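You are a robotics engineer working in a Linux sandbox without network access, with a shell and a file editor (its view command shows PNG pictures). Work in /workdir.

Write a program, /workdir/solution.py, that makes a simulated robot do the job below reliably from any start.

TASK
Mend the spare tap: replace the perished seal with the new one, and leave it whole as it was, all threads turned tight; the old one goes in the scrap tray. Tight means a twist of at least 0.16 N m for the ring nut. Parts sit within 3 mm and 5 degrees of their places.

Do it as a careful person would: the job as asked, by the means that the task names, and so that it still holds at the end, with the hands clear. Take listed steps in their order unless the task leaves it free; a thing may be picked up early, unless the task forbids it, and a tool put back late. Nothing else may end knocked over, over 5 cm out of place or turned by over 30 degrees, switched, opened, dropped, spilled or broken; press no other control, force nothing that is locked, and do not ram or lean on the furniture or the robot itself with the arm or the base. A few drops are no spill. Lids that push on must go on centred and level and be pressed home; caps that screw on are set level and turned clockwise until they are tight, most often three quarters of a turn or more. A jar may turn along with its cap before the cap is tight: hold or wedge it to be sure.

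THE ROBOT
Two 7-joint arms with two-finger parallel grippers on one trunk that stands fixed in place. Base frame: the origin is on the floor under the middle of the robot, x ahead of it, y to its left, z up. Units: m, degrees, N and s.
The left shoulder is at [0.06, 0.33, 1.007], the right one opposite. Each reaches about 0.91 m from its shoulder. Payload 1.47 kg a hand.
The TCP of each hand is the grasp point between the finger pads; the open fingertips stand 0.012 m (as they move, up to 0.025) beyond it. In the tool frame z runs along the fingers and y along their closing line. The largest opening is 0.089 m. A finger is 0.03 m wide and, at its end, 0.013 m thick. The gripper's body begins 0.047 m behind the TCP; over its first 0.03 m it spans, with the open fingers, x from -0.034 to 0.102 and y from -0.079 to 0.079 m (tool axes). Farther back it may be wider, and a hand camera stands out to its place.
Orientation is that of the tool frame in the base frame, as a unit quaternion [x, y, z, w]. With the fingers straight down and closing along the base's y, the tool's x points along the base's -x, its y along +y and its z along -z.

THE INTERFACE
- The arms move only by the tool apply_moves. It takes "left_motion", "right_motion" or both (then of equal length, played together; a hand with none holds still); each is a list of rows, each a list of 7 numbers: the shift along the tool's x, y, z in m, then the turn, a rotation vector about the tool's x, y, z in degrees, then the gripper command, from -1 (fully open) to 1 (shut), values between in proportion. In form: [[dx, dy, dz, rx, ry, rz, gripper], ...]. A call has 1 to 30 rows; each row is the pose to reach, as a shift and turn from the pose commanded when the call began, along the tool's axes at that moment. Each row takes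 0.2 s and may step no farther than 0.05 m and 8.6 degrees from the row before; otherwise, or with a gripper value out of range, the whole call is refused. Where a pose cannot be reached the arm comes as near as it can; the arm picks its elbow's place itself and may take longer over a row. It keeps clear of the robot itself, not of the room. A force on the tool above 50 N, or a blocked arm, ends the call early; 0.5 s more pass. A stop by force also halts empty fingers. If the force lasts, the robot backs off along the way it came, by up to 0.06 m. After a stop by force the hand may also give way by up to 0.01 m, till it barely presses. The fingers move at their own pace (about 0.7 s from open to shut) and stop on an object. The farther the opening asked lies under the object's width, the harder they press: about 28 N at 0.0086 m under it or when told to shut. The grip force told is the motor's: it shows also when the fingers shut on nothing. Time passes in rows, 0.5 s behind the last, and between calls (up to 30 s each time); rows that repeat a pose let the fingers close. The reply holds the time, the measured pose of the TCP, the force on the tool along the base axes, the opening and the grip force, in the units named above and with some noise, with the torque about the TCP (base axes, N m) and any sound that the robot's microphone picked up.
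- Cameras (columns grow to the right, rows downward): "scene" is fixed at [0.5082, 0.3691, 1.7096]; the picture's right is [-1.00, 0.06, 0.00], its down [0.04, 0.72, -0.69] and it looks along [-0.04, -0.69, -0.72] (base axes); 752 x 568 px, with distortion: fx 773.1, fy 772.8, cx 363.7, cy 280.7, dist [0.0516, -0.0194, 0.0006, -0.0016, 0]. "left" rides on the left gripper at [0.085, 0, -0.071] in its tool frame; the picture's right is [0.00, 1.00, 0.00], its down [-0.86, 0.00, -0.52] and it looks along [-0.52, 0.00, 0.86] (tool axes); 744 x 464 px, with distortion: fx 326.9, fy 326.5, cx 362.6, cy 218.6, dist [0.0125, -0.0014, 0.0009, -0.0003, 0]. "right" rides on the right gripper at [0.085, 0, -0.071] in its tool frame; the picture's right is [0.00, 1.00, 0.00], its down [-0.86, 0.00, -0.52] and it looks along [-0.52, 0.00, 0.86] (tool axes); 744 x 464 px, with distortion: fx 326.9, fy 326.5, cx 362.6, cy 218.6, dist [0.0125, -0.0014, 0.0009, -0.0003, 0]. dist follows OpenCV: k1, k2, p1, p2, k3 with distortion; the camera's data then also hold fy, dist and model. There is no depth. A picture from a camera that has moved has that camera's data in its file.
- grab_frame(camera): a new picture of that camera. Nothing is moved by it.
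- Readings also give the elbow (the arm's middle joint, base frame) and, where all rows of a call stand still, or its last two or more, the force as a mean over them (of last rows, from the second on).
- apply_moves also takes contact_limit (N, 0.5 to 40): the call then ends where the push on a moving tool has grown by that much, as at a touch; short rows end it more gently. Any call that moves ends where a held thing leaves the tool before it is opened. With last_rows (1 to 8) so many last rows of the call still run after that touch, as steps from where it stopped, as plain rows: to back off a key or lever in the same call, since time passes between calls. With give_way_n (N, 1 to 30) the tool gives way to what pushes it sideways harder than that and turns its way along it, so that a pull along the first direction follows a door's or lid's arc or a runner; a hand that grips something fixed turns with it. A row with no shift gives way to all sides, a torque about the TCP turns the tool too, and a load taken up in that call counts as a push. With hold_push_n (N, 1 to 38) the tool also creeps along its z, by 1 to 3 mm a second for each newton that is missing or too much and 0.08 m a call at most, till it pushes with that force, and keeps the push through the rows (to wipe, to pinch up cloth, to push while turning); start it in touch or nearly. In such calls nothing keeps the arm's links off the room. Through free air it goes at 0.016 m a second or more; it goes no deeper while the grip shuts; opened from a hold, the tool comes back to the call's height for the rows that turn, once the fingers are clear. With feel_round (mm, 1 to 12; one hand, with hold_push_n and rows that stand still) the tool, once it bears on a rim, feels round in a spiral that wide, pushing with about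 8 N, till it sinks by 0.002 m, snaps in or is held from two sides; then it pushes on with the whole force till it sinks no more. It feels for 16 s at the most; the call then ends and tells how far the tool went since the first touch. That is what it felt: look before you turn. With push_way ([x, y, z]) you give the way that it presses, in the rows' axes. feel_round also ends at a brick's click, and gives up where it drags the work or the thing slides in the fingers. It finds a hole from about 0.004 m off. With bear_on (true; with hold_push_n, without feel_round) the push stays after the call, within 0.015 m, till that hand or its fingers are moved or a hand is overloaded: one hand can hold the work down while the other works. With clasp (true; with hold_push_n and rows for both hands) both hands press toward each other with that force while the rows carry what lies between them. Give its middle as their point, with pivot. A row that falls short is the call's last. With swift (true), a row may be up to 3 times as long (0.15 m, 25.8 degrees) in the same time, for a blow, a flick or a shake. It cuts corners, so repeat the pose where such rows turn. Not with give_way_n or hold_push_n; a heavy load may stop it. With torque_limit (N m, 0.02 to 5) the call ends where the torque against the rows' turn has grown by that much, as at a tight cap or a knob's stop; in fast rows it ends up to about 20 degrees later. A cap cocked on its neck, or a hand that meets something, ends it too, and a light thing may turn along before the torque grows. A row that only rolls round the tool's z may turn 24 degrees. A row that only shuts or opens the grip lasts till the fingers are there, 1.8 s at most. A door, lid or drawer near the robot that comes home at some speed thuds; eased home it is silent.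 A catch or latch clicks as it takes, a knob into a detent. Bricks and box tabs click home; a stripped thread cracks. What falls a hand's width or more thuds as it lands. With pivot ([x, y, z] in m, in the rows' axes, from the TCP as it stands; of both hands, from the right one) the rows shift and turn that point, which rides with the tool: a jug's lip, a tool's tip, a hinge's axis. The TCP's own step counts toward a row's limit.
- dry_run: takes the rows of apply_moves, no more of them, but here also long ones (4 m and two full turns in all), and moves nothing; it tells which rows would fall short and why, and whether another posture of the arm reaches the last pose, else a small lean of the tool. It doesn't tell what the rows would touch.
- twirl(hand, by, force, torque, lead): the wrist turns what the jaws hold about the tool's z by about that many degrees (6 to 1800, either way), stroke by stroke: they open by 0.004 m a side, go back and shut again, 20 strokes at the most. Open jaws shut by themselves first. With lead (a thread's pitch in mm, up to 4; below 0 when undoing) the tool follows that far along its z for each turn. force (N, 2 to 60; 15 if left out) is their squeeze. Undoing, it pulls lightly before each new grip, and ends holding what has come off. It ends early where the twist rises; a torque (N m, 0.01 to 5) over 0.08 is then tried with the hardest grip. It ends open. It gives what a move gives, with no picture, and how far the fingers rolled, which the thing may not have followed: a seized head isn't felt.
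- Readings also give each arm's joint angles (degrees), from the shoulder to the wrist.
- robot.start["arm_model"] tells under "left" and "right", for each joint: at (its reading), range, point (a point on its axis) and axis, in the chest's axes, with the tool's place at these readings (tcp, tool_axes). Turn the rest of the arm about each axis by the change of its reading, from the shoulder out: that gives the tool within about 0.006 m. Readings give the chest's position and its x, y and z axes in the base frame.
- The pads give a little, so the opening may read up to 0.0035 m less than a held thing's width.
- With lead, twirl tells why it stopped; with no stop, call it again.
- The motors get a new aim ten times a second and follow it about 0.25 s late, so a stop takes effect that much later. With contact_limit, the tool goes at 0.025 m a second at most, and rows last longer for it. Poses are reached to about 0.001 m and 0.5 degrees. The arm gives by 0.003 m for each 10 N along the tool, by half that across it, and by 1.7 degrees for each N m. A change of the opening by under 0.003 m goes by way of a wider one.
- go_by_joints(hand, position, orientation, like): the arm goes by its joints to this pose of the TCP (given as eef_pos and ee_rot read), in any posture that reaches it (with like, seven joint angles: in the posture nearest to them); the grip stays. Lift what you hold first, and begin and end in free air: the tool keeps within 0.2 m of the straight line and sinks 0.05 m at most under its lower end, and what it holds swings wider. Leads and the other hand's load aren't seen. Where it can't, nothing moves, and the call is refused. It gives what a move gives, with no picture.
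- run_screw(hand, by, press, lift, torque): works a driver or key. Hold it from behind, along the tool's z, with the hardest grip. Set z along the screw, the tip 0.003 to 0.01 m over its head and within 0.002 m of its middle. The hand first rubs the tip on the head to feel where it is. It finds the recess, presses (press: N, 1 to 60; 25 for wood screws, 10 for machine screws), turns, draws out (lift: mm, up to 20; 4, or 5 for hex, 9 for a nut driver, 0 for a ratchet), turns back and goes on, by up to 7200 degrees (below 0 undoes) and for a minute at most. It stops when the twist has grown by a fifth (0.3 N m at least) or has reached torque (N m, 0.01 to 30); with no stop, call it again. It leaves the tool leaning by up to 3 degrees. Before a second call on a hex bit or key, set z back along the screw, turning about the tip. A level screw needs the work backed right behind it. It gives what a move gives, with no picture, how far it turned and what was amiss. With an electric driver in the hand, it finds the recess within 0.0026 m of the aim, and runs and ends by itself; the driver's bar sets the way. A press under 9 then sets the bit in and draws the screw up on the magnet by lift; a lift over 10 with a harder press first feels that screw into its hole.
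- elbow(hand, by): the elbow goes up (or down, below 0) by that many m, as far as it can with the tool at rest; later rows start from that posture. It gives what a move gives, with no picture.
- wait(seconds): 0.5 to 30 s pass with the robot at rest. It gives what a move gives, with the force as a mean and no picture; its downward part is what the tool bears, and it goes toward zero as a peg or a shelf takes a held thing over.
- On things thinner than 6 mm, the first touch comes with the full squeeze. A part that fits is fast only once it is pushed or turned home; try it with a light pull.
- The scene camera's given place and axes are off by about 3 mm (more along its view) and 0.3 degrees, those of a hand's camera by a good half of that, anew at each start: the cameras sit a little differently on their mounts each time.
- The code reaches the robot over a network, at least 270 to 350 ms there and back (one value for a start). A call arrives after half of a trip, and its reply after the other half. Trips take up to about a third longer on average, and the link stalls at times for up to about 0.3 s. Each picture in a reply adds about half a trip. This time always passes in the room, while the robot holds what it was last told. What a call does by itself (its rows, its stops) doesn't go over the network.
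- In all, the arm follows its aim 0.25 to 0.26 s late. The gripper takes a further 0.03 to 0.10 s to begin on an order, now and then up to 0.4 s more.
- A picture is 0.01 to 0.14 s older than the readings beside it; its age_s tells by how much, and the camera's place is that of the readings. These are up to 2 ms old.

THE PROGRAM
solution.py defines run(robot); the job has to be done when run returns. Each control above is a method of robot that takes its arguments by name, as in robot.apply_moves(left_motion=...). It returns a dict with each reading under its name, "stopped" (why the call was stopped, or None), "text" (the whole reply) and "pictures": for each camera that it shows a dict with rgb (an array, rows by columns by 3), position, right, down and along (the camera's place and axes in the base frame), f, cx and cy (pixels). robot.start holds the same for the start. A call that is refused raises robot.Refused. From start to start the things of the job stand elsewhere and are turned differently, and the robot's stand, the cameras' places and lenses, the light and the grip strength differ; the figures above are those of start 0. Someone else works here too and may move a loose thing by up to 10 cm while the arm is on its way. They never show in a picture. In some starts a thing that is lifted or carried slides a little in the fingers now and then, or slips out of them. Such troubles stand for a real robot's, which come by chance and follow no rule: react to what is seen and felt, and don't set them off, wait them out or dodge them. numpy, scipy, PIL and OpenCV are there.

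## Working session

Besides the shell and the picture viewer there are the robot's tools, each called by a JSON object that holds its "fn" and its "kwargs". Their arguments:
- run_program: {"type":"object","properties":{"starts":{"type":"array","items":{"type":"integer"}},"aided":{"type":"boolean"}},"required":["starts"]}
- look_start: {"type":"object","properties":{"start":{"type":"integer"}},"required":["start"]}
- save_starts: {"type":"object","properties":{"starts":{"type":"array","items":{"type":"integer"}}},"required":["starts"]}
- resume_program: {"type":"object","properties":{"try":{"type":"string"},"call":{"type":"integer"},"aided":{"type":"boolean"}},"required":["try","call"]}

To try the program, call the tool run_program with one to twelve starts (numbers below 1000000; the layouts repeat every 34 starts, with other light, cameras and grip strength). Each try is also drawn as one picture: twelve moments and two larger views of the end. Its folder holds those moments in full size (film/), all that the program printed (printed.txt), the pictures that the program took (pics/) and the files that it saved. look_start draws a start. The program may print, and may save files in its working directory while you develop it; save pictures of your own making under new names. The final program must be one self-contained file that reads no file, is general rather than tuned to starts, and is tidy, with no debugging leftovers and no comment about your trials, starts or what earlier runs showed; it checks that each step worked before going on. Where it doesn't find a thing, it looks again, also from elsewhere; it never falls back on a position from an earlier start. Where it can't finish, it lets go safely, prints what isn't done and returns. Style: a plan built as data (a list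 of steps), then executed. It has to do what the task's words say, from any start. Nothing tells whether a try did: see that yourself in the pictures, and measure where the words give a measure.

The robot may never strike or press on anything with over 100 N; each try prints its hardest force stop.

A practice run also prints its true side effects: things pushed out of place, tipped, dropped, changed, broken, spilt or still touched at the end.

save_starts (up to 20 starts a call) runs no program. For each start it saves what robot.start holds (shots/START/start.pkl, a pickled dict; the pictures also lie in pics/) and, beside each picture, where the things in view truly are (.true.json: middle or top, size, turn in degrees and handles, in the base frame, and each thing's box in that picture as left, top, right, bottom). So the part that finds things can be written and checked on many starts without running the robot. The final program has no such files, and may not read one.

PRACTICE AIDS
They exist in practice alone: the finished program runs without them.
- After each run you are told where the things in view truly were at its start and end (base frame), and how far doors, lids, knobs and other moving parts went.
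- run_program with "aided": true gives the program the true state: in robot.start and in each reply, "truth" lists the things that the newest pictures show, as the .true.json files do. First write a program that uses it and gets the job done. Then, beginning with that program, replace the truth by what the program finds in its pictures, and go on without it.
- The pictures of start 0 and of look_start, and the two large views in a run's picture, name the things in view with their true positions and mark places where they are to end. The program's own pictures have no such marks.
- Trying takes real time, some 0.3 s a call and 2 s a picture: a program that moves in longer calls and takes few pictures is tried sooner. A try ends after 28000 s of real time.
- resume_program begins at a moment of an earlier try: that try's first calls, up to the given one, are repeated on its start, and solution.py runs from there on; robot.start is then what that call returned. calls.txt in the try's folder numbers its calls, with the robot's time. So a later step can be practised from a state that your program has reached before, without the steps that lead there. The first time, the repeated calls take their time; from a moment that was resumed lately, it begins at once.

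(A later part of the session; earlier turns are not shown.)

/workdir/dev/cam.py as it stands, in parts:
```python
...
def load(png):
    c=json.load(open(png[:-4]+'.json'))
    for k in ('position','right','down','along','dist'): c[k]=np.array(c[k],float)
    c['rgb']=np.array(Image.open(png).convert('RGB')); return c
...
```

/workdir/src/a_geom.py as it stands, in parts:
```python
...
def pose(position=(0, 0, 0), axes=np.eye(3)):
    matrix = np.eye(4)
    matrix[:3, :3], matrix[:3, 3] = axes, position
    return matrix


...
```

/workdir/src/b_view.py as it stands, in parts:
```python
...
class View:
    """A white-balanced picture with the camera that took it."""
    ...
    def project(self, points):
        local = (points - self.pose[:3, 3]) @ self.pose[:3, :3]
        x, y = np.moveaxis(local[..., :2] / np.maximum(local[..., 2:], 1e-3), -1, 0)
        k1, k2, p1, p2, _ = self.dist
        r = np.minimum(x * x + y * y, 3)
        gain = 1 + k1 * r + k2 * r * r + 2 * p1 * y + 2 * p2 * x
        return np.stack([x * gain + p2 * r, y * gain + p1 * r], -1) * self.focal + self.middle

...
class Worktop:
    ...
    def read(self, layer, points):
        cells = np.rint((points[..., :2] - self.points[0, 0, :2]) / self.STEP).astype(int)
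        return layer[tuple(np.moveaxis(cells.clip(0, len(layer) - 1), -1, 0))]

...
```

```bash
cd /workdir; cat dev/mont.py dev/cam.py; P=runs/016_start44/pics; ls $P | grep png | tr '\n' ' '; python3 - <<'E'
import pickle
for s in pickle.load(open('/workdir/runs/016_start44/shots.pkl','rb')): print(s['call'], s['label'][:2], end='; ')
E
python3 dev/mont.py /tmp/a.png 3 660 $P/017_right.png $P/022_right.png $P/030_right.png $P/032_right.png $P/037_right.png $P/044_right.png $P/046_right.png $P/095_right.png $P/102_right.png
```

```text
import sys,glob,os
from PIL import Image,ImageDraw
# usage: mont.py out cols width [crop=x0,y0,x1,y1] files...
out,cols,w=sys.argv[1],int(sys.argv[2]),int(sys.argv[3]); fs=sys.argv[4:]; crop=None
ims=[]
for f in fs:
    if f.startswith('crop='):
        crop=tuple(map(int,f[5:].split(','))) if f[5:] else None; continue
    im=Image.open(f).convert('RGB')
    if crop: im=im.crop(crop)
    im=im.resize((w,int(im.height*w/im.width)),Image.LANCZOS); ImageDraw.Draw(im).text((3,3),'/'.join(f.split('/')[-3:]),fill=(0,255,0)); ims.append(im)
h=max(i.height for i in ims); rows=(len(ims)+cols-1)//cols
W=Image.new('RGB',(cols*w,rows*h))
for i,im in enumerate(ims): W.paste(im,((i%cols)*w,(i//cols)*h))
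W.save(out)
import numpy as np, json, cv2
from PIL import Image
np.set_printoptions(precision=4,suppress=True,linewidth=200)
def load(png):
    c=json.load(open(png[:-4]+'.json'))
    for k in ('position','right','down','along','dist'): c[k]=np.array(c[k],float)
    c['rgb']=np.array(Image.open(png).convert('RGB')); return c
def K(c): return np.array([[c['f'],0,c['cx']],[0,c['fy'],c['cy']],[0,0,1]])
def M(c): return np.array([c['right'],c['down'],c['along']])
def proj(c,P):
    P=np.asarray(P,float); q=(P.reshape(-1,3)-c['position'])@M(c).T
    x,y=q[:,0]/q[:,2],q[:,1]/q[:,2]; k1,k2,p1,p2,k3=c['dist']; r=x*x+y*y; g=1+k1*r+k2*r*r
    return np.stack([c['cx']+c['f']*(x*g+2*p1*x*y+p2*(r+2*x*x)),c['cy']+c['fy']*(y*g+2*p2*x*y+p1*(r+2*y*y))],-1).reshape(P.shape[:-1]+(2,))
def ray(c,uv):
    n=cv2.undistortPoints(np.array(uv,float).reshape(-1,1,2),K(c),c['dist']).reshape(-1,2)
    return np.c_[n,np.ones(len(n))]@M(c)
def hit(c,uv,v,ax=2):
    d=ray(c,uv); return c['position']+d*((v-c['position'][ax])/d[:,ax])[:,None]
def plane(c,o,u,v,ur,vr,res,grid=0.01):
    a=np.arange(ur[0],ur[1],res); b=np.arange(vr[1],vr[0],-res)
    P=np.array(o)+a[None,:,None]*np.array(u)+b[:,None,None]*np.array(v)
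    uv=proj(c,P).astype(np.float32); im=cv2.remap(c['rgb'],uv[...,0],uv[...,1],cv2.INTER_CUBIC)
    if grid:
        for g in np.arange(np.ceil(ur[0]/grid)*grid,ur[1],grid):
            x=int(round((g-ur[0])/res)); im[::4,min(x,im.shape[1]-1)]=(0,255,0); cv2.putText(im,f'{g*1000:.0f}',(x+1,10),0,.35,(255,0,255))
        for g in np.arange(np.ceil(vr[0]/grid)*grid,vr[1],grid):
            y=int(round((vr[1]-g)/res)); im[min(y,im.shape[0]-1),::4]=(0,255,0); cv2.putText(im,f'{g*1000:.0f}',(0,y-1),0,.35,(255,0,255))
    return im
000_left.png 000_right.png 000_scene.png 006_right.png 008_right.png 011_right.png 014_right.png 018_right.png 021_right.png 024_right.png 030_right.png 035_right.png 041_right.png 044_right.png 051_right.png 054_right.png 060_right.png 063_right.png 124_right.png 126_right.png 132_right.png 134_right.png 140_right.png 145_right.png 151_right.png 153_right.png 159_right.png 161_right.png 167_right.png 169_right.png 176_right.png 182_right.png 187_right.png 189_right.png 195_right.png 197_right.png 203_right.png 205_right.png 210_right.png 214_right.png 219_right.png 222_right.png 227_right.png 230_right.png 236_right.png 238_right.png 243_right.png 246_right.png 251_right.png 253_right.png 322_right.png 324_right.png 329_right.png 331_right.png 340_right.png 342_right.png 347_right.png 351_right.png 359_right.png 4 ['survey', None]; 6 ['survey', None]; 8 ['survey', None]; 10 ['survey', None]; 13 ['survey', None]; 15 ['survey', None]; 17 ['locate', 'handle']; 22 ['held', 'handle']; 25 ['held', 'handle']; 30 ['locate', 'handle']; 32 ['locate', 'shroud']; 37 ['held', 'shroud']; 39 ['held', 'shroud']; 44 ['locate', 'shroud']; 46 ['locate', 'ring nut']; 95 ['held', 'ring nut']; 97 ['held', 'ring nut']; 102 ['locate', 'ring nut']; 104 ['locate', 'slip ring'];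 109 ['held', 'slip ring']; 114 ['held', 'slip ring']; 119 ['locate', 'slip ring']; 121 ['locate', 'spout']; 126 ['held', 'spout']; 128 ['held', 'spout']; 133 ['locate', 'spout']; 135 ['locate', 'old seal']; 141 ['held', 'old seal']; 146 ['held', 'old seal']; 151 ['locate', 'old seal']; 153 ['locate', 'new seal']; 158 ['held', 'new seal']; 160 ['held', 'new seal']; 165 ['locate', 'new seal']; 167 ['locate', 'spout']; 172 ['held', 'spout']; 175 ['held', 'spout']; 180 ['locate', 'spout']; 182 ['locate', 'slip ring']; 187 ['held', 'slip ring']; 190 ['held', 'slip ring']; 195 ['locate', 'slip ring']; 197 ['locate', 'ring nut']; 202 ['held', 'ring nut']; 204 ['held', 'ring nut']; 209 ['locate', 'ring nut']; 211 ['locate', 'ring nut']; 275 ['locate', 'ring nut']; 277 ['locate', 'shroud']; 282 ['held', 'shroud']; 284 ['held', 'shroud']; 292 ['locate', 'shroud']; 294 ['locate', 'handle']; 299 ['held', 'handle']; 302 ['held', 'handle']; 310 ['locate', 'handle']; Traceback (most recent call last):
  File "/workdir/dev/mont.py", line 9, in <module>
    im=Image.open(f).convert('RGB')
       ~~~~~~~~~~^^^
    fp = builtins.open(filename, "rb")
FileNotFoundError: [Errno 2] No such file or directory: 'runs/016_start44/pics/017_right.png'
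```

View /tmp/a.png

```text
The path /tmp/a.png does not exist. Please provide a valid path.
```

```bash
cd /workdir; head -20 runs/016_start44/calls.txt | cut -c1-150; cat > dev/data.py <<'E'
import pickle, glob, json, numpy as np, os
from PIL import Image
def pic(png):
    c=json.load(open(png[:-4]+'.json')); c['rgb']=np.array(Image.open(png).convert('RGB')); return c
def shots(run):
    run=f'/workdir/runs/{run}'; S=pickle.load(open(run+'/shots.pkl','rb'))
    fs=[f for f in sorted(glob.glob(run+'/pics/*.png')) if not os.path.basename(f).startswith('000')]
    assert len(fs)==len(S),(len(fs),len(S))
    for s,f in zip(S,fs): s['file']=f
    return S
if __name__=='__main__':
    import sys
    S=shots(sys.argv[1]); print(' '.join(S[int(i)]['file'] for i in sys.argv[2:]))
E
python3 dev/mont.py /tmp/a.png 3 660 $(python3 dev/data.py 016_start44 6 7 9 10 11 13 14 15 17)
```

```text
1 5.6 s apply_moves
2 9.3 s go_by_joints
3 12.2 s apply_moves
4 12.5 s grab_frame
5 15.2 s apply_moves
6 15.5 s grab_frame
7 18.0 s apply_moves
8 18.3 s grab_frame
9 23.6 s apply_moves
10 23.9 s grab_frame
11 29.2 s apply_moves
12 31.1 s apply_moves
13 31.5 s grab_frame
14 35.0 s apply_moves
15 35.3 s grab_frame
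16 40.4 s apply_moves
17 40.7 s grab_frame
18 41.9 s apply_moves
19 44.9 s apply_moves
20 46.8 s apply_moves
```

View /tmp/a.png

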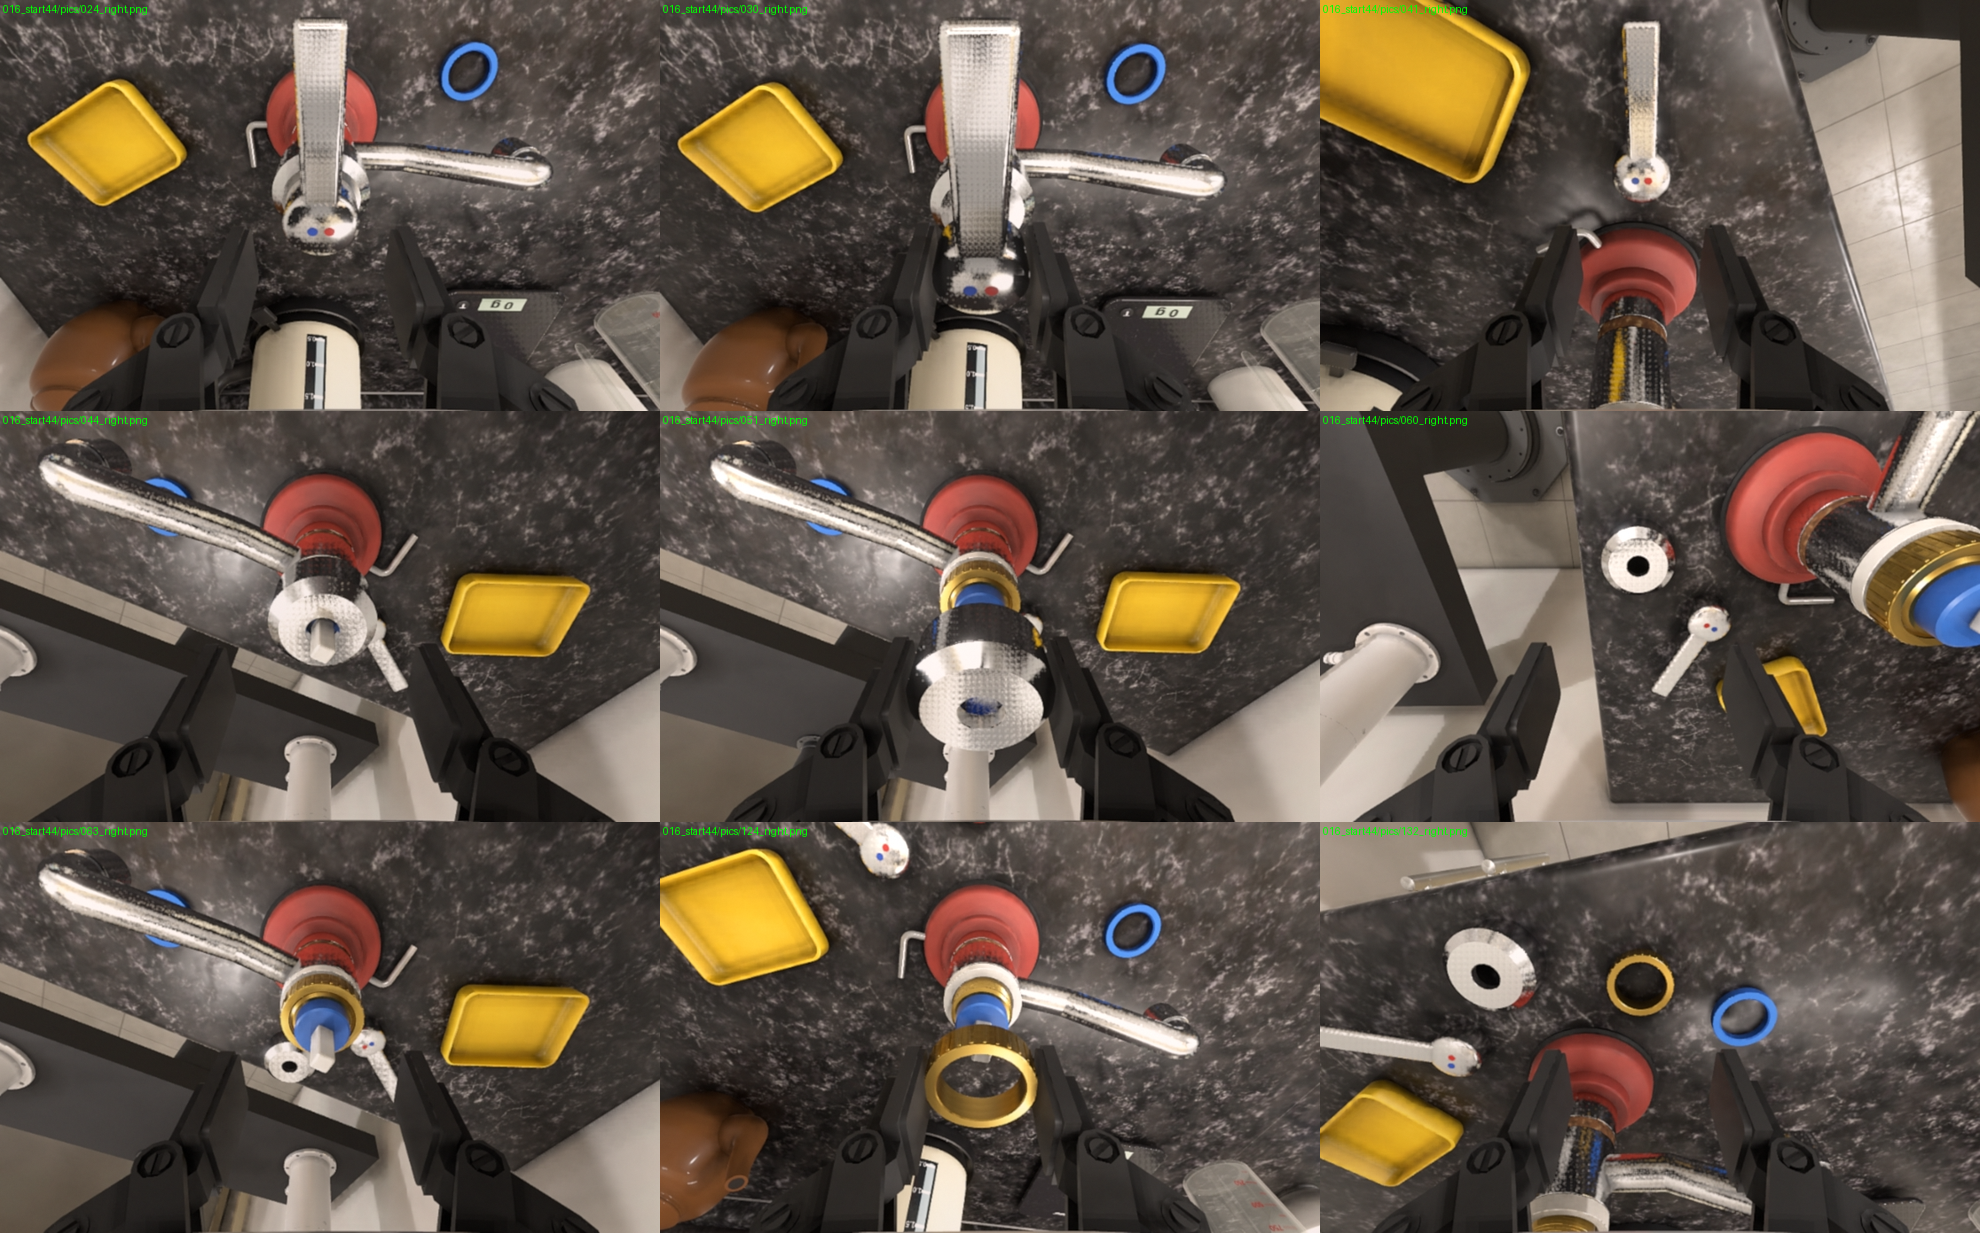

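```bash
cd /workdir; python3 dev/mont.py /tmp/a.png 3 660 $(python3 dev/data.py 016_start44 18 20 22 24 25 26 28 29 32 33 37 44)
```

```text
(no output)
```

View /tmp/a.png

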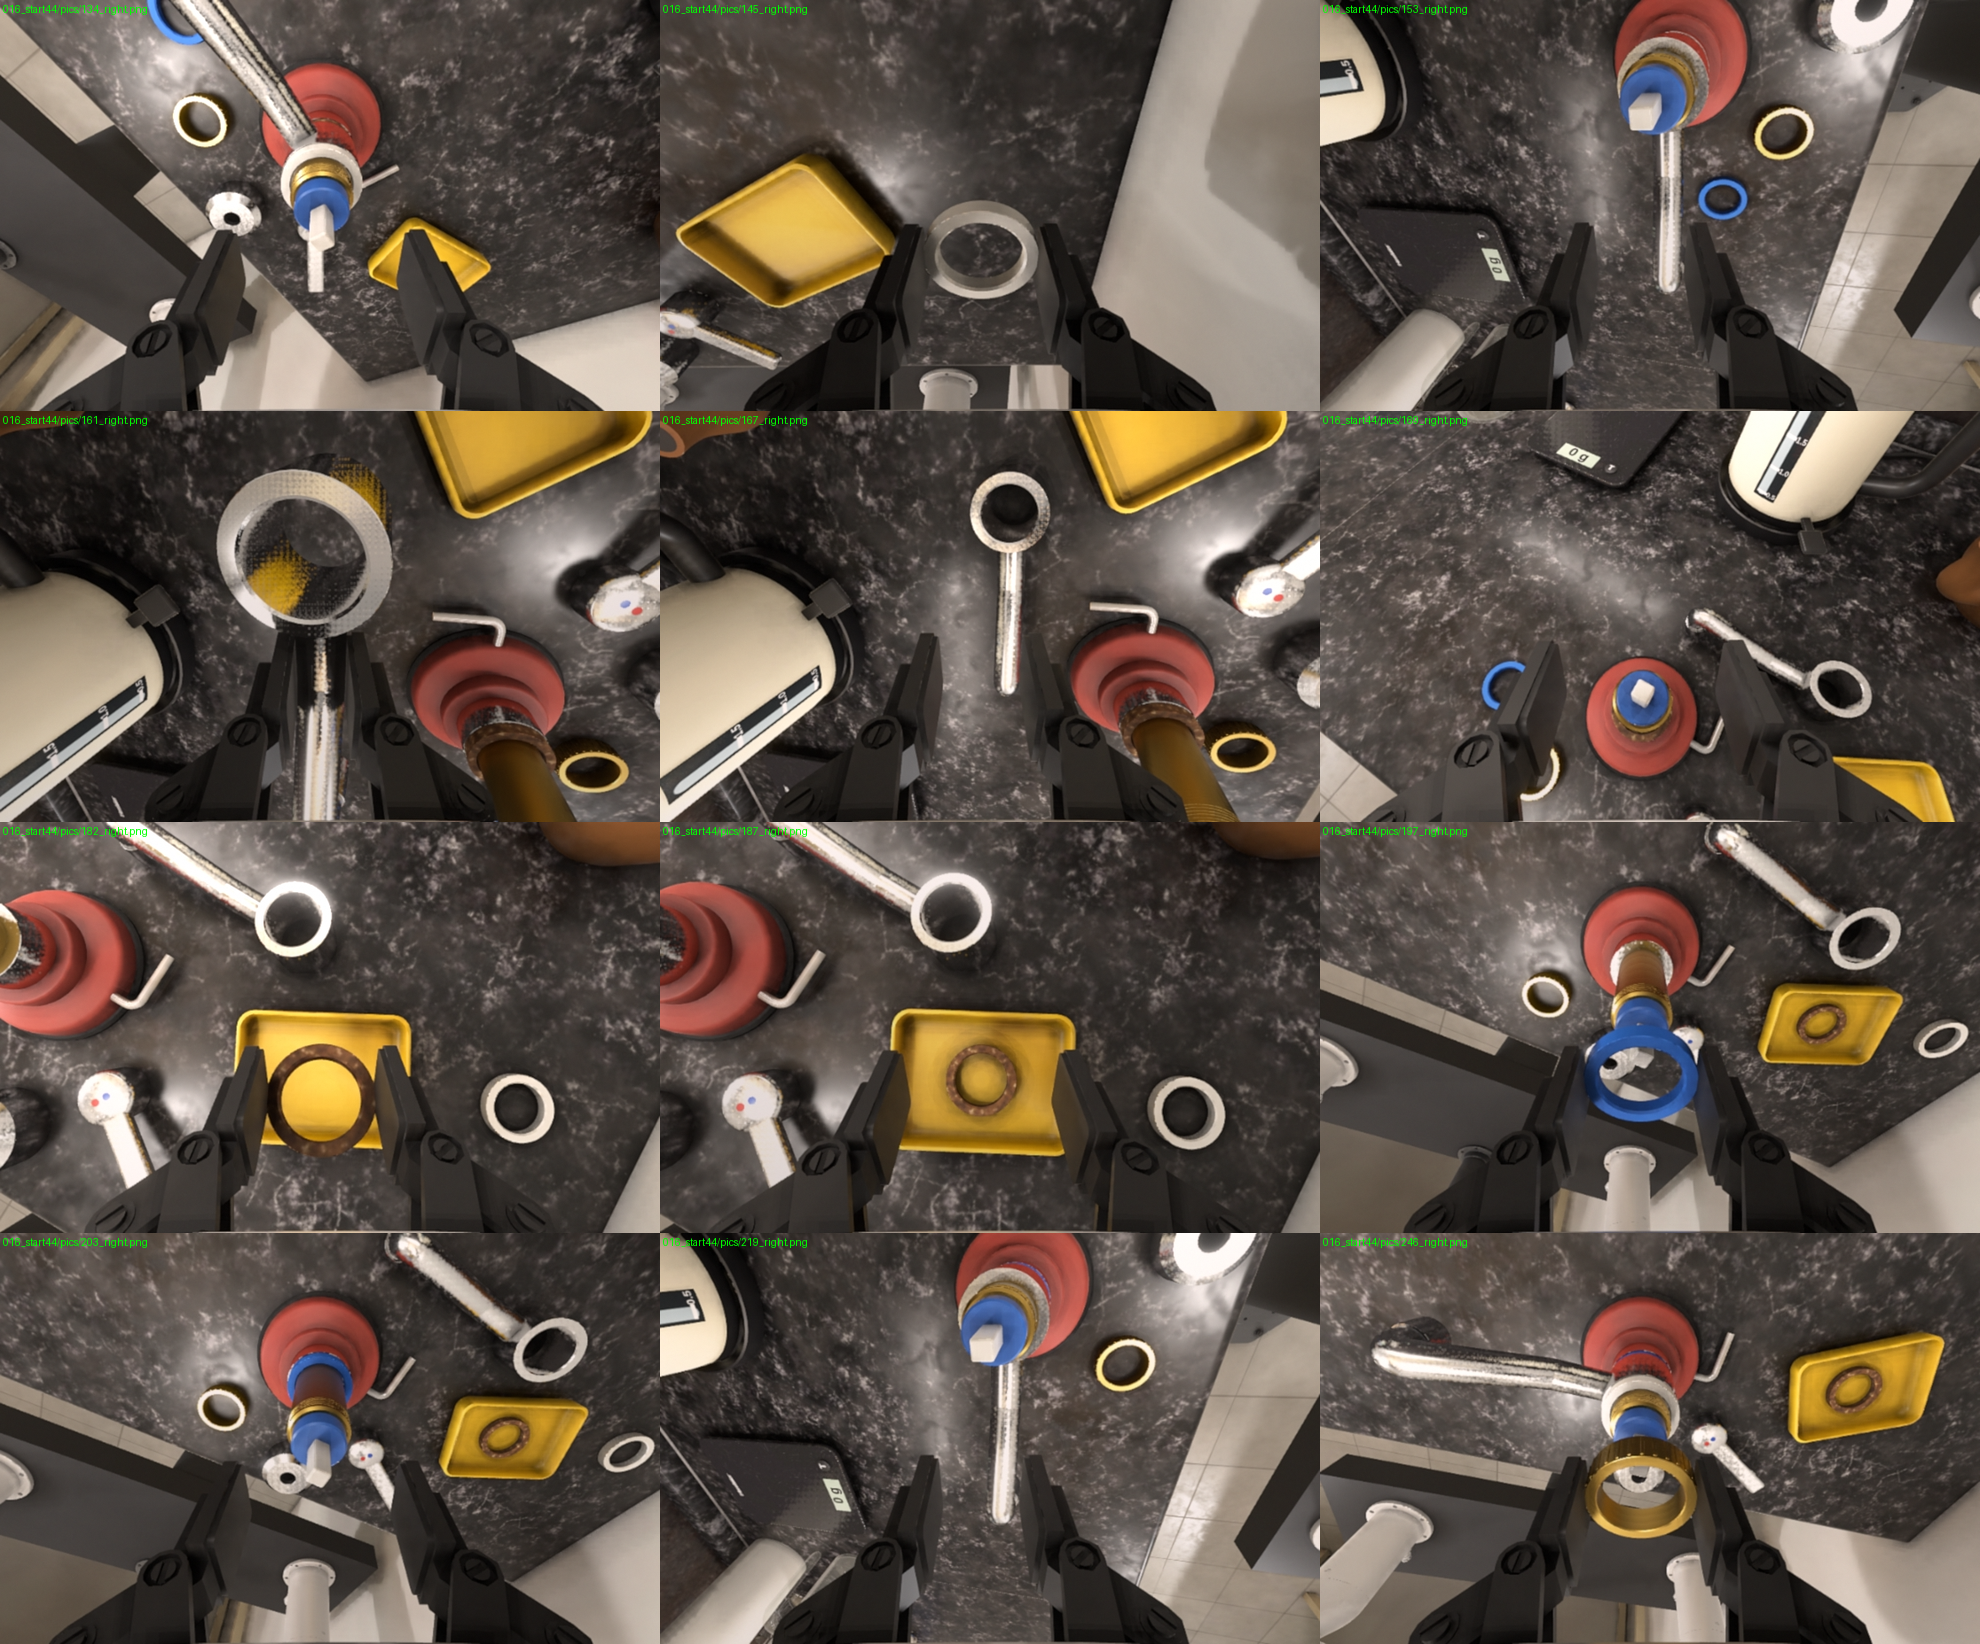

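```bash
cd /workdir; python3 - <<'E'
import sys; sys.path.insert(0,'dev')
from data import *
S=shots('016_start44')
for i in (6,14,25):
    for n,t in S[i]['truth'].items():
        if i==6 or n in('ring nut','swivel spout'): print(n,{k:v for k,v in t.items() if k not in('name','box')})
for r in '014_start58','014_start44','016_start67':
    S=shots(r); print(r,[(i,s['label'][0],s['file'][-13:]) for i,s in enumerate(S)][-6:])
E
python3 - <<'E'
import sys; sys.path.insert(0,'/workdir/dev')
from data import *
import subprocess
fs=[]
for r,n in ('014_start58','tap handle'),('014_start44','tap shroud'):
    for s in shots(r)[-3:]:
        b=s['truth'].get(n,{}).get('box')
        print(s['truth'].get(n))
        if b:
            cx,cy=(b[0]+b[2])//2,(b[1]+b[3])//2; fs+=[f'crop={cx-90},{cy-90},{cx+90},{cy+90}',s['file']]
subprocess.run(['python3','/workdir/dev/mont.py','/tmp/a.png','3','540',*fs])
E
```

```text
new seal {'centre': [0.545, 0.072, 0.904], 'size': [0.048, 0.048, 0.008], 'yaw': -40.0, 'tilt': 0, 'foot_top_z': [0.9, 0.908]}
swivel spout {'centre': [0.59, 0.004, 1.0], 'size': [0.176, 0.049, 0.066], 'yaw': -90.0, 'tilt': 1, 'foot_top_z': [0.966, 1.034]}
slip ring {'centre': [0.59, -0.059, 1.014], 'size': [0.048, 0.048, 0.008], 'yaw': -90.0, 'tilt': 1, 'foot_top_z': [1.01, 1.019]}
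tap shroud {'centre': [0.59, -0.06, 1.036], 'size': [0.056, 0.056, 0.031], 'yaw': -90.0, 'tilt': 0, 'foot_top_z': [1.02, 1.051]}
tap handle {'centre': [0.556, -0.06, 1.07], 'size': [0.038, 0.106, 0.033], 'yaw': -90.0, 'tilt': 0, 'foot_top_z': [1.053, 1.086]}
perished seal {'centre': [0.59, -0.06, 0.964], 'size': [0.048, 0.048, 0.008], 'yaw': -90.0, 'tilt': 1, 'foot_top_z': [0.96, 0.968]}
scrap {'top': [0.615, -0.27, 0.904], 'size': [0.114, 0.084], 'yaw': -62.0}
scrap tray {'centre': [0.615, -0.27, 0.911], 'size': [0.12, 0.09, 0.022], 'yaw': -62.0, 'tilt': 0, 'foot_top_z': [0.9, 0.922]}
kettle switch {'centre': [0.843, -0.138, 0.938], 'handles': [[0.839, -0.14, 0.942]], 'moves': 'turns', 'axis': [0.5, -0.87, 0.0], 'pivot': [0.877, -0.118, 0.938], 'now': 0.0, 'shut_open': [0.0, 14.0]}
kettle lid {'centre': [0.941, -0.086, 1.115], 'handles': [[0.94, -0.069, 1.138]], 'moves': 'turns', 'axis': [1.0, 0.0, 0.0], 'pivot': [0.94, -0.144, 1.115], 'now': -0.0, 'shut_open': [0.0, 82.0]}
kitchen scale tare button {'centre': [0.844, 0.135, 0.919], 'handles': [[0.844, 0.135, 0.921]], 'moves': 'slides', 'axis': [0.0, 0.0, -1.0], 'now': -0.0, 'shut_open': [0.0, 0.002]}
kettle {'centre': [0.94, -0.114, 1.014], 'size': [0.219, 0.156, 0.196], 'yaw': -90.0, 'tilt': 0, 'foot_top_z': [0.916, 1.112], 'handles': [[0.94, -0.207, 1.029]]}
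kettle base {'centre': [0.94, -0.082, 0.911], 'size': [0.179, 0.179, 0.023], 'yaw': -90.0, 'tilt': 0, 'foot_top_z': [0.9, 0.923]}
teapot lid {'centre': [0.902, -0.353, 1.029], 'size': [0.086, 0.086, 0.04], 'yaw': -60.0, 'tilt': 0, 'foot_top_z': [1.009, 1.049], 'handles': [[0.902, -0.353, 1.045]]}
teapot {'centre': [0.9, -0.35, 0.959], 'size': [0.253, 0.14, 0.119], 'yaw': -60.0, 'tilt': 0, 'foot_top_z': [0.9, 1.019], 'handles': [[0.96, -0.455, 0.968]]}
swivel spout {'centre': [0.59, 0.004, 1.0], 'size': [0.176, 0.049, 0.066], 'yaw': -90.0, 'tilt': 1, 'foot_top_z': [0.966, 1.034]}
ring nut {'centre': [0.59, -0.06, 1.026], 'size': [0.046, 0.046, 0.014], 'yaw': -90.0, 'tilt': 0, 'foot_top_z': [1.019, 1.033]}
swivel spout {'centre': [0.696, -0.142, 0.928], 'size': [0.176, 0.049, 0.066], 'yaw': -91.0, 'tilt': 7, 'foot_top_z': [0.883, 0.972]}
ring nut {'centre': [0.5, 0.0, 0.907], 'size': [0.046, 0.046, 0.014], 'yaw': -2.0, 'tilt': 0, 'foot_top_z': [0.9, 0.914]}
014_start58 [(5, 'survey', '/021_left.png'), (6, 'locate', '/025_left.png'), (7, 'held', '/032_left.png'), (8, 'locate', '/038_left.png'), (9, 'locate', '/041_left.png'), (10, 'locate', '/049_left.png')]
014_start44 [(7, 'held', '030_right.png'), (8, 'held', '034_right.png'), (9, 'locate', '041_right.png'), (10, 'locate', '044_right.png'), (11, 'held', '051_right.png'), (12, 'locate', '057_right.png')]
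016_start67 [(31, 'held', '193_right.png'), (32, 'held', '195_right.png'), (33, 'locate', '201_right.png'), (34, 'tipped', '203_right.png'), (35, 'tipped', '205_right.png'), (36, 'tipped', '208_right.png')]
{'name': 'tap handle', 'centre': [0.719, 0.39, 0.915], 'size': [0.038, 0.106, 0.033], 'yaw': -12.0, 'tilt': 90, 'foot_top_z': [0.89, 0.94]}
{'name': 'tap handle', 'centre': [0.719, 0.39, 0.915], 'size': [0.038, 0.106, 0.033], 'yaw': -12.0, 'tilt': 90, 'foot_top_z': [0.89, 0.94]}
{'name': 'tap handle', 'centre': [0.719, 0.39, 0.915], 'size': [0.038, 0.106, 0.033], 'yaw': -12.0, 'tilt': 90, 'foot_top_z': [0.89, 0.94]}
{'name': 'tap shroud', 'centre': [0.59, -0.06, 1.036], 'size': [0.056, 0.056, 0.031], 'yaw': -90.0, 'tilt': 0, 'foot_top_z': [1.02, 1.051]}
{'name': 'tap shroud', 'centre': [0.589, -0.06, 1.092], 'size': [0.056, 0.056, 0.031], 'yaw': -90.0, 'tilt': 0, 'foot_top_z': [1.076, 1.107]}
{'name': 'tap shroud', 'centre': [0.681, -0.452, 0.915], 'size': [0.056, 0.056, 0.031], 'yaw': 175.0, 'tilt': 180, 'foot_top_z': [0.9, 0.931]}Traceback (most recent call last):
  File "/workdir/dev/mont.py", line 12, in <module>
    h=max(i.height for i in ims); rows=(len(ims)+cols-1)//cols
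ValueError: max() iterable argument is empty
```

View /tmp/a.png

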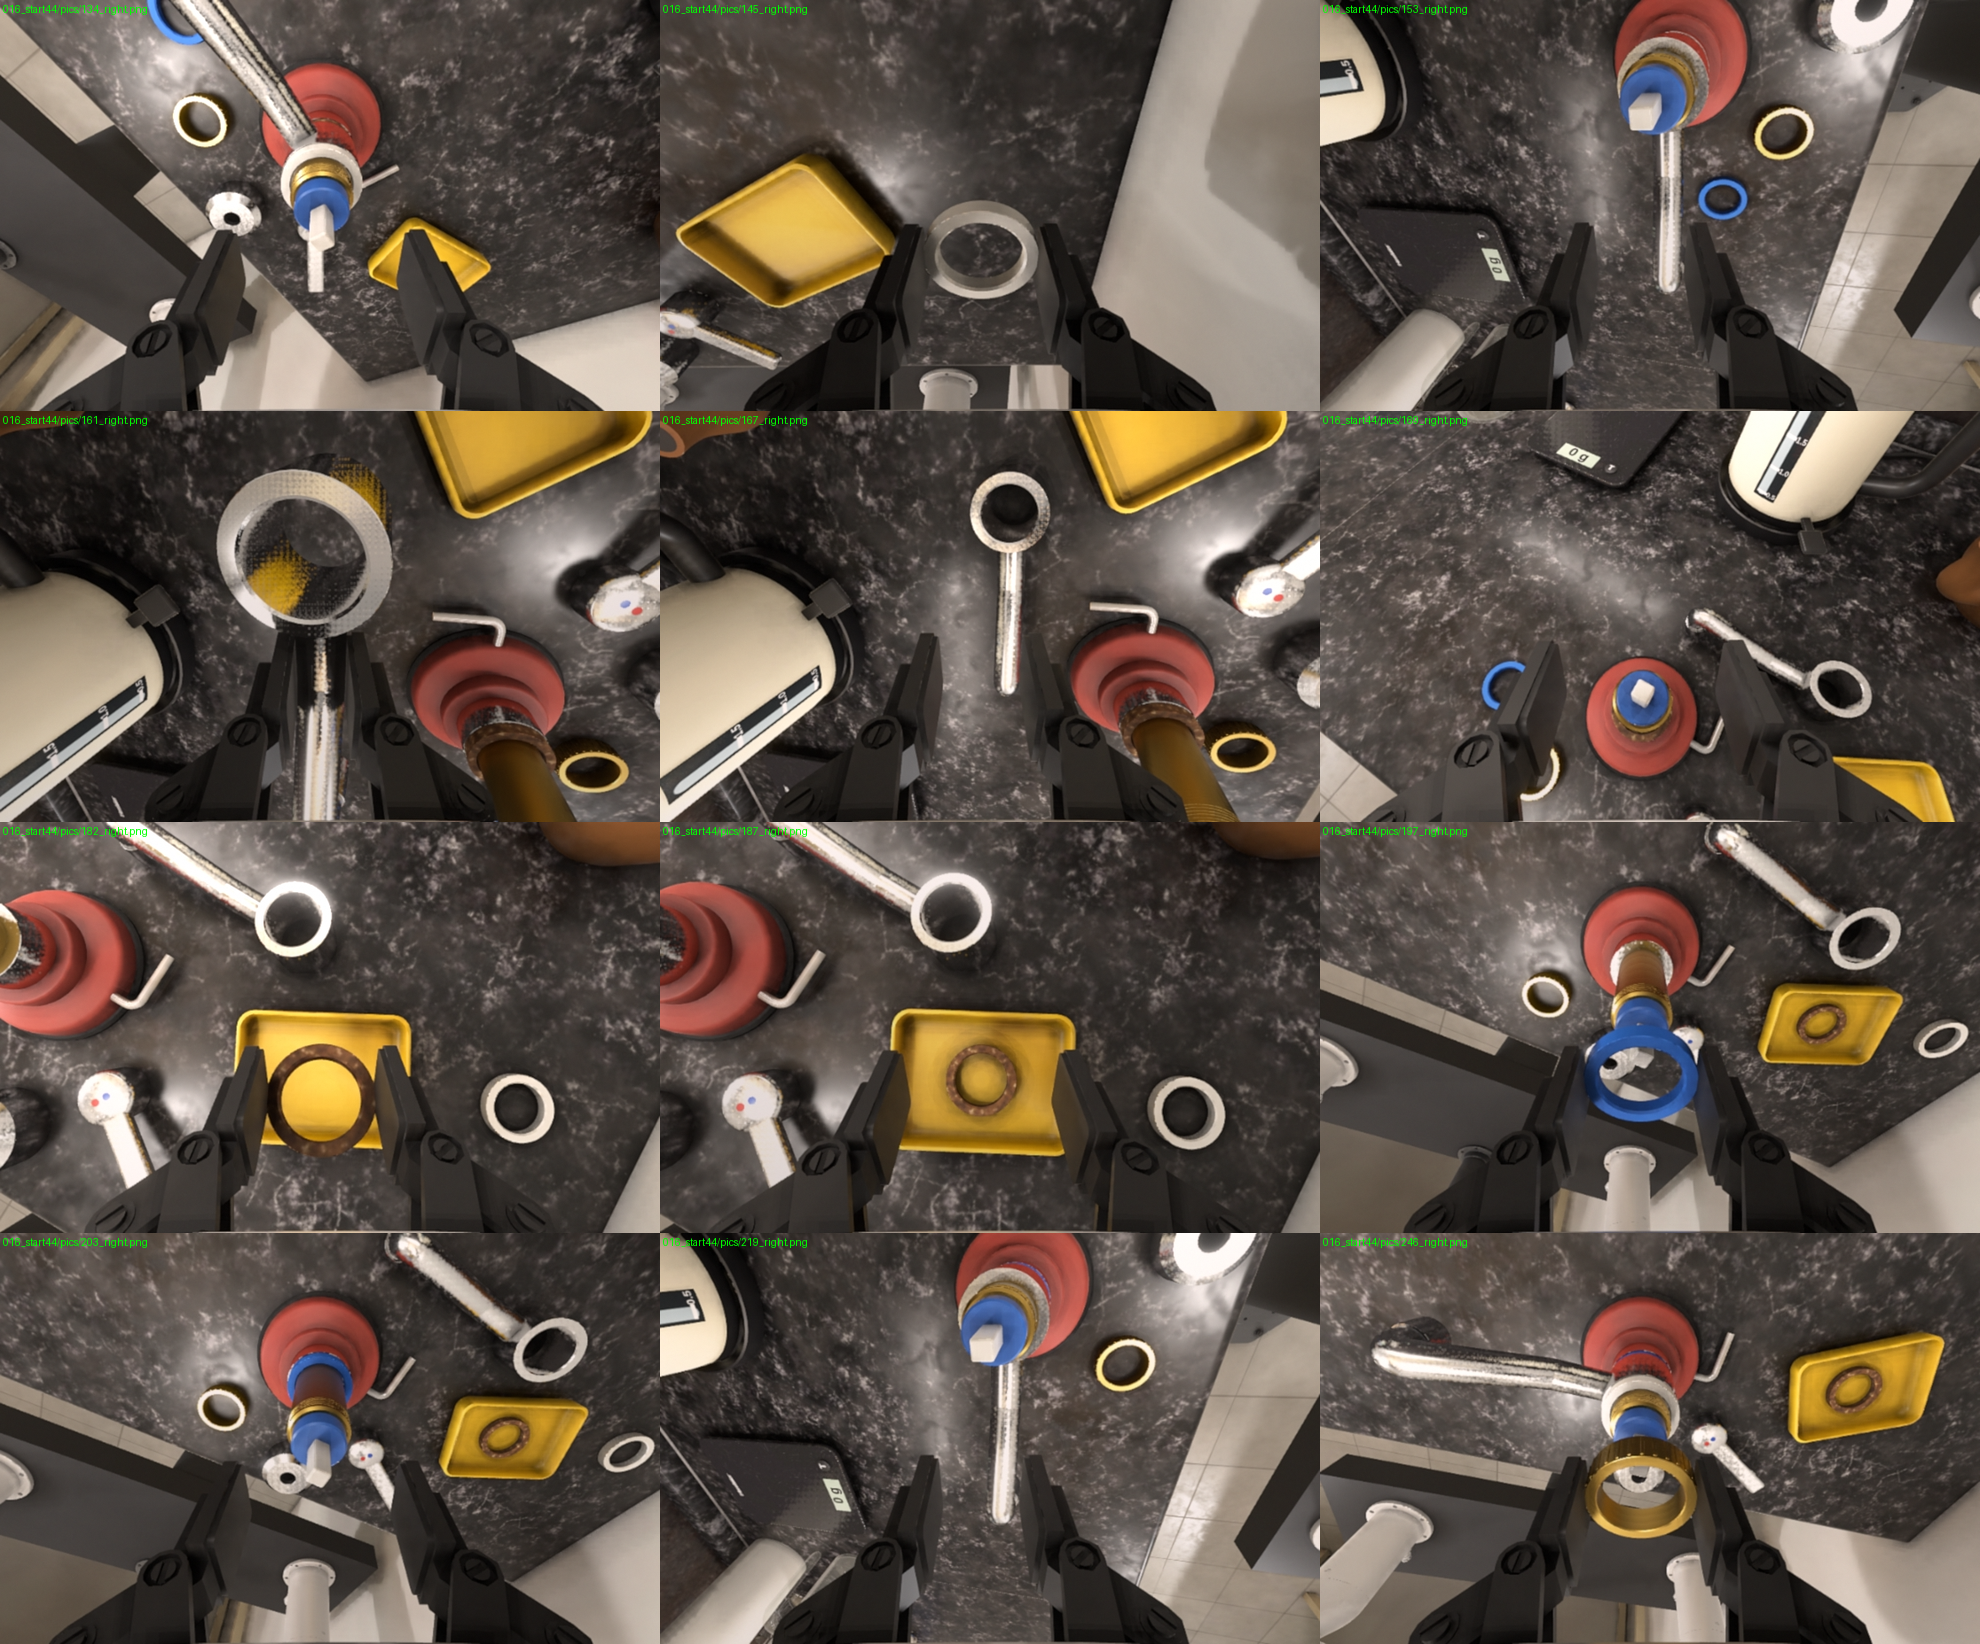

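```bash
cd /workdir; cat >> dev/data.py <<'E'
E
cat > dev/vz.py <<'E'
import sys; sys.path.insert(0,'/workdir/dev')
from data import *
import glob as _g
exec(''.join(open(f).read() for f in sorted(_g.glob('/workdir/src/*.py'))))
np.set_printoptions(precision=4,suppress=True,linewidth=200)
def view_of(s, mount=None):
    v=View(pic(s['file']), s['mount'] if mount is None else mount); v.raw=pic(s['file'])['rgb']
    if s['nominal'] is not None: v.hand=v.given@np.linalg.inv(s['nominal'])
    return v
def plane(v,o,a,b,ar,br,res,g=0.01):
    A=np.arange(*ar,res); B=np.arange(br[1],br[0],-res)
    P=np.array(o)+A[None,:,None]*np.array(a)+B[:,None,None]*np.array(b)
    im=cv2.remap(v.raw,v.project(P).astype(np.float32),None,cv2.INTER_CUBIC)
    for t in np.arange(np.ceil(ar[0]/g)*g,ar[1]-res,g):
        x=int(round((t-ar[0])/res)); im[::5,x]=(0,255,0); cv2.putText(im,f'{t*1000:.0f}',(x+1,10),0,.35,(255,0,255))
    for t in np.arange(np.ceil(br[0]/g)*g+g,br[1],g):
        y=int(round((br[1]-t)/res)); im[y,::5]=(0,255,0); cv2.putText(im,f'{t*1000:.0f}',(0,y-1),0,.35,(255,0,255))
    return im
def zoom(v,p,half=.06,size=400,marks=()):
    c=v.project(np.array(p,float)); k=size/2/(v.focal[0]*half/((p-v.pose[:3,3])@v.pose[:3,2]))
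    M=np.array([[k,0,size/2-k*c[0]],[0,k,size/2-k*c[1]]]); im=cv2.warpAffine(v.raw,M,(size,size),flags=cv2.INTER_CUBIC)
    for pts,col in marks:
        for q in v.project(pts)*k+M[:,2]:
            cv2.circle(im,(int(q[0]*16),int(q[1]*16)),20,col,-1,cv2.LINE_AA,4)
    return im
def sheet(ims,cols,out='/tmp/a.png'):
    h=max(i.shape[0] for i in ims); w=max(i.shape[1] for i in ims); W=np.zeros((h*((len(ims)+cols-1)//cols),w*cols,3),np.uint8)
    for k,i in enumerate(ims): W[k//cols*h:k//cols*h+i.shape[0],k%cols*w:k%cols*w+i.shape[1]]=i
    Image.fromarray(W).save(out)
E
rm -f /tmp/a.png; python3 - <<'E'
exec(open('/workdir/dev/vz.py').read())
ims=[]
for r in '016_start44','016_start35':
    S=shots(r); m=S[6]['mount']; T=S[6]['tap'][:3,3]
    V=[view_of(s,m) for s in S]
    # most side-on views of the spout on the tap
    c=[]
    for i,v in enumerate(V):
        if 'swivel spout' in S[i]['truth'] and abs(S[i]['truth']['swivel spout']['centre'][2]-1)<.002:
            p=T+[0,.08,.1]; d=p-v.pose[:3,3]; px=v.project(np.array([T+[0,0,.1],T+[0,.16,.1]]))
            if (px>5).all() and (px<[740,460]).all(): c.append((-abs(d[0])/np.linalg.norm(d),i))
    c.sort(); print(c[:3])
    for _,i in c[:2]: ims.append(plane(V[i],T+[0,0,.068],[0,1,0],[0,0,1],(-.04,.17),(-.02,.09),.0003))
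S=shots('014_start58')
for s in S[-3:]:
    ims.append(zoom(view_of(s),np.array(s['truth']['tap handle']['centre']),.07,366))
S=shots('014_start44'); s=S[-1]; ims[-2]=np.hstack([ims[-2],zoom(view_of(s),np.array(s['truth']['tap shroud']['centre']),.05,366)[:,:330]])
ims[-3]=np.hstack([ims[-3],ims.pop()[:,:330]])
sheet(ims,2)
E
```

```text
[(np.float64(-0.8780019247563868), 17), (np.float64(-0.865032571561098), 42), (np.float64(-0.8616064988334561), 43)]
[(np.float64(-0.8487172279732408), 42), (np.float64(-0.8467979006060209), 43), (np.float64(-0.4234708773695405), 5)]
```

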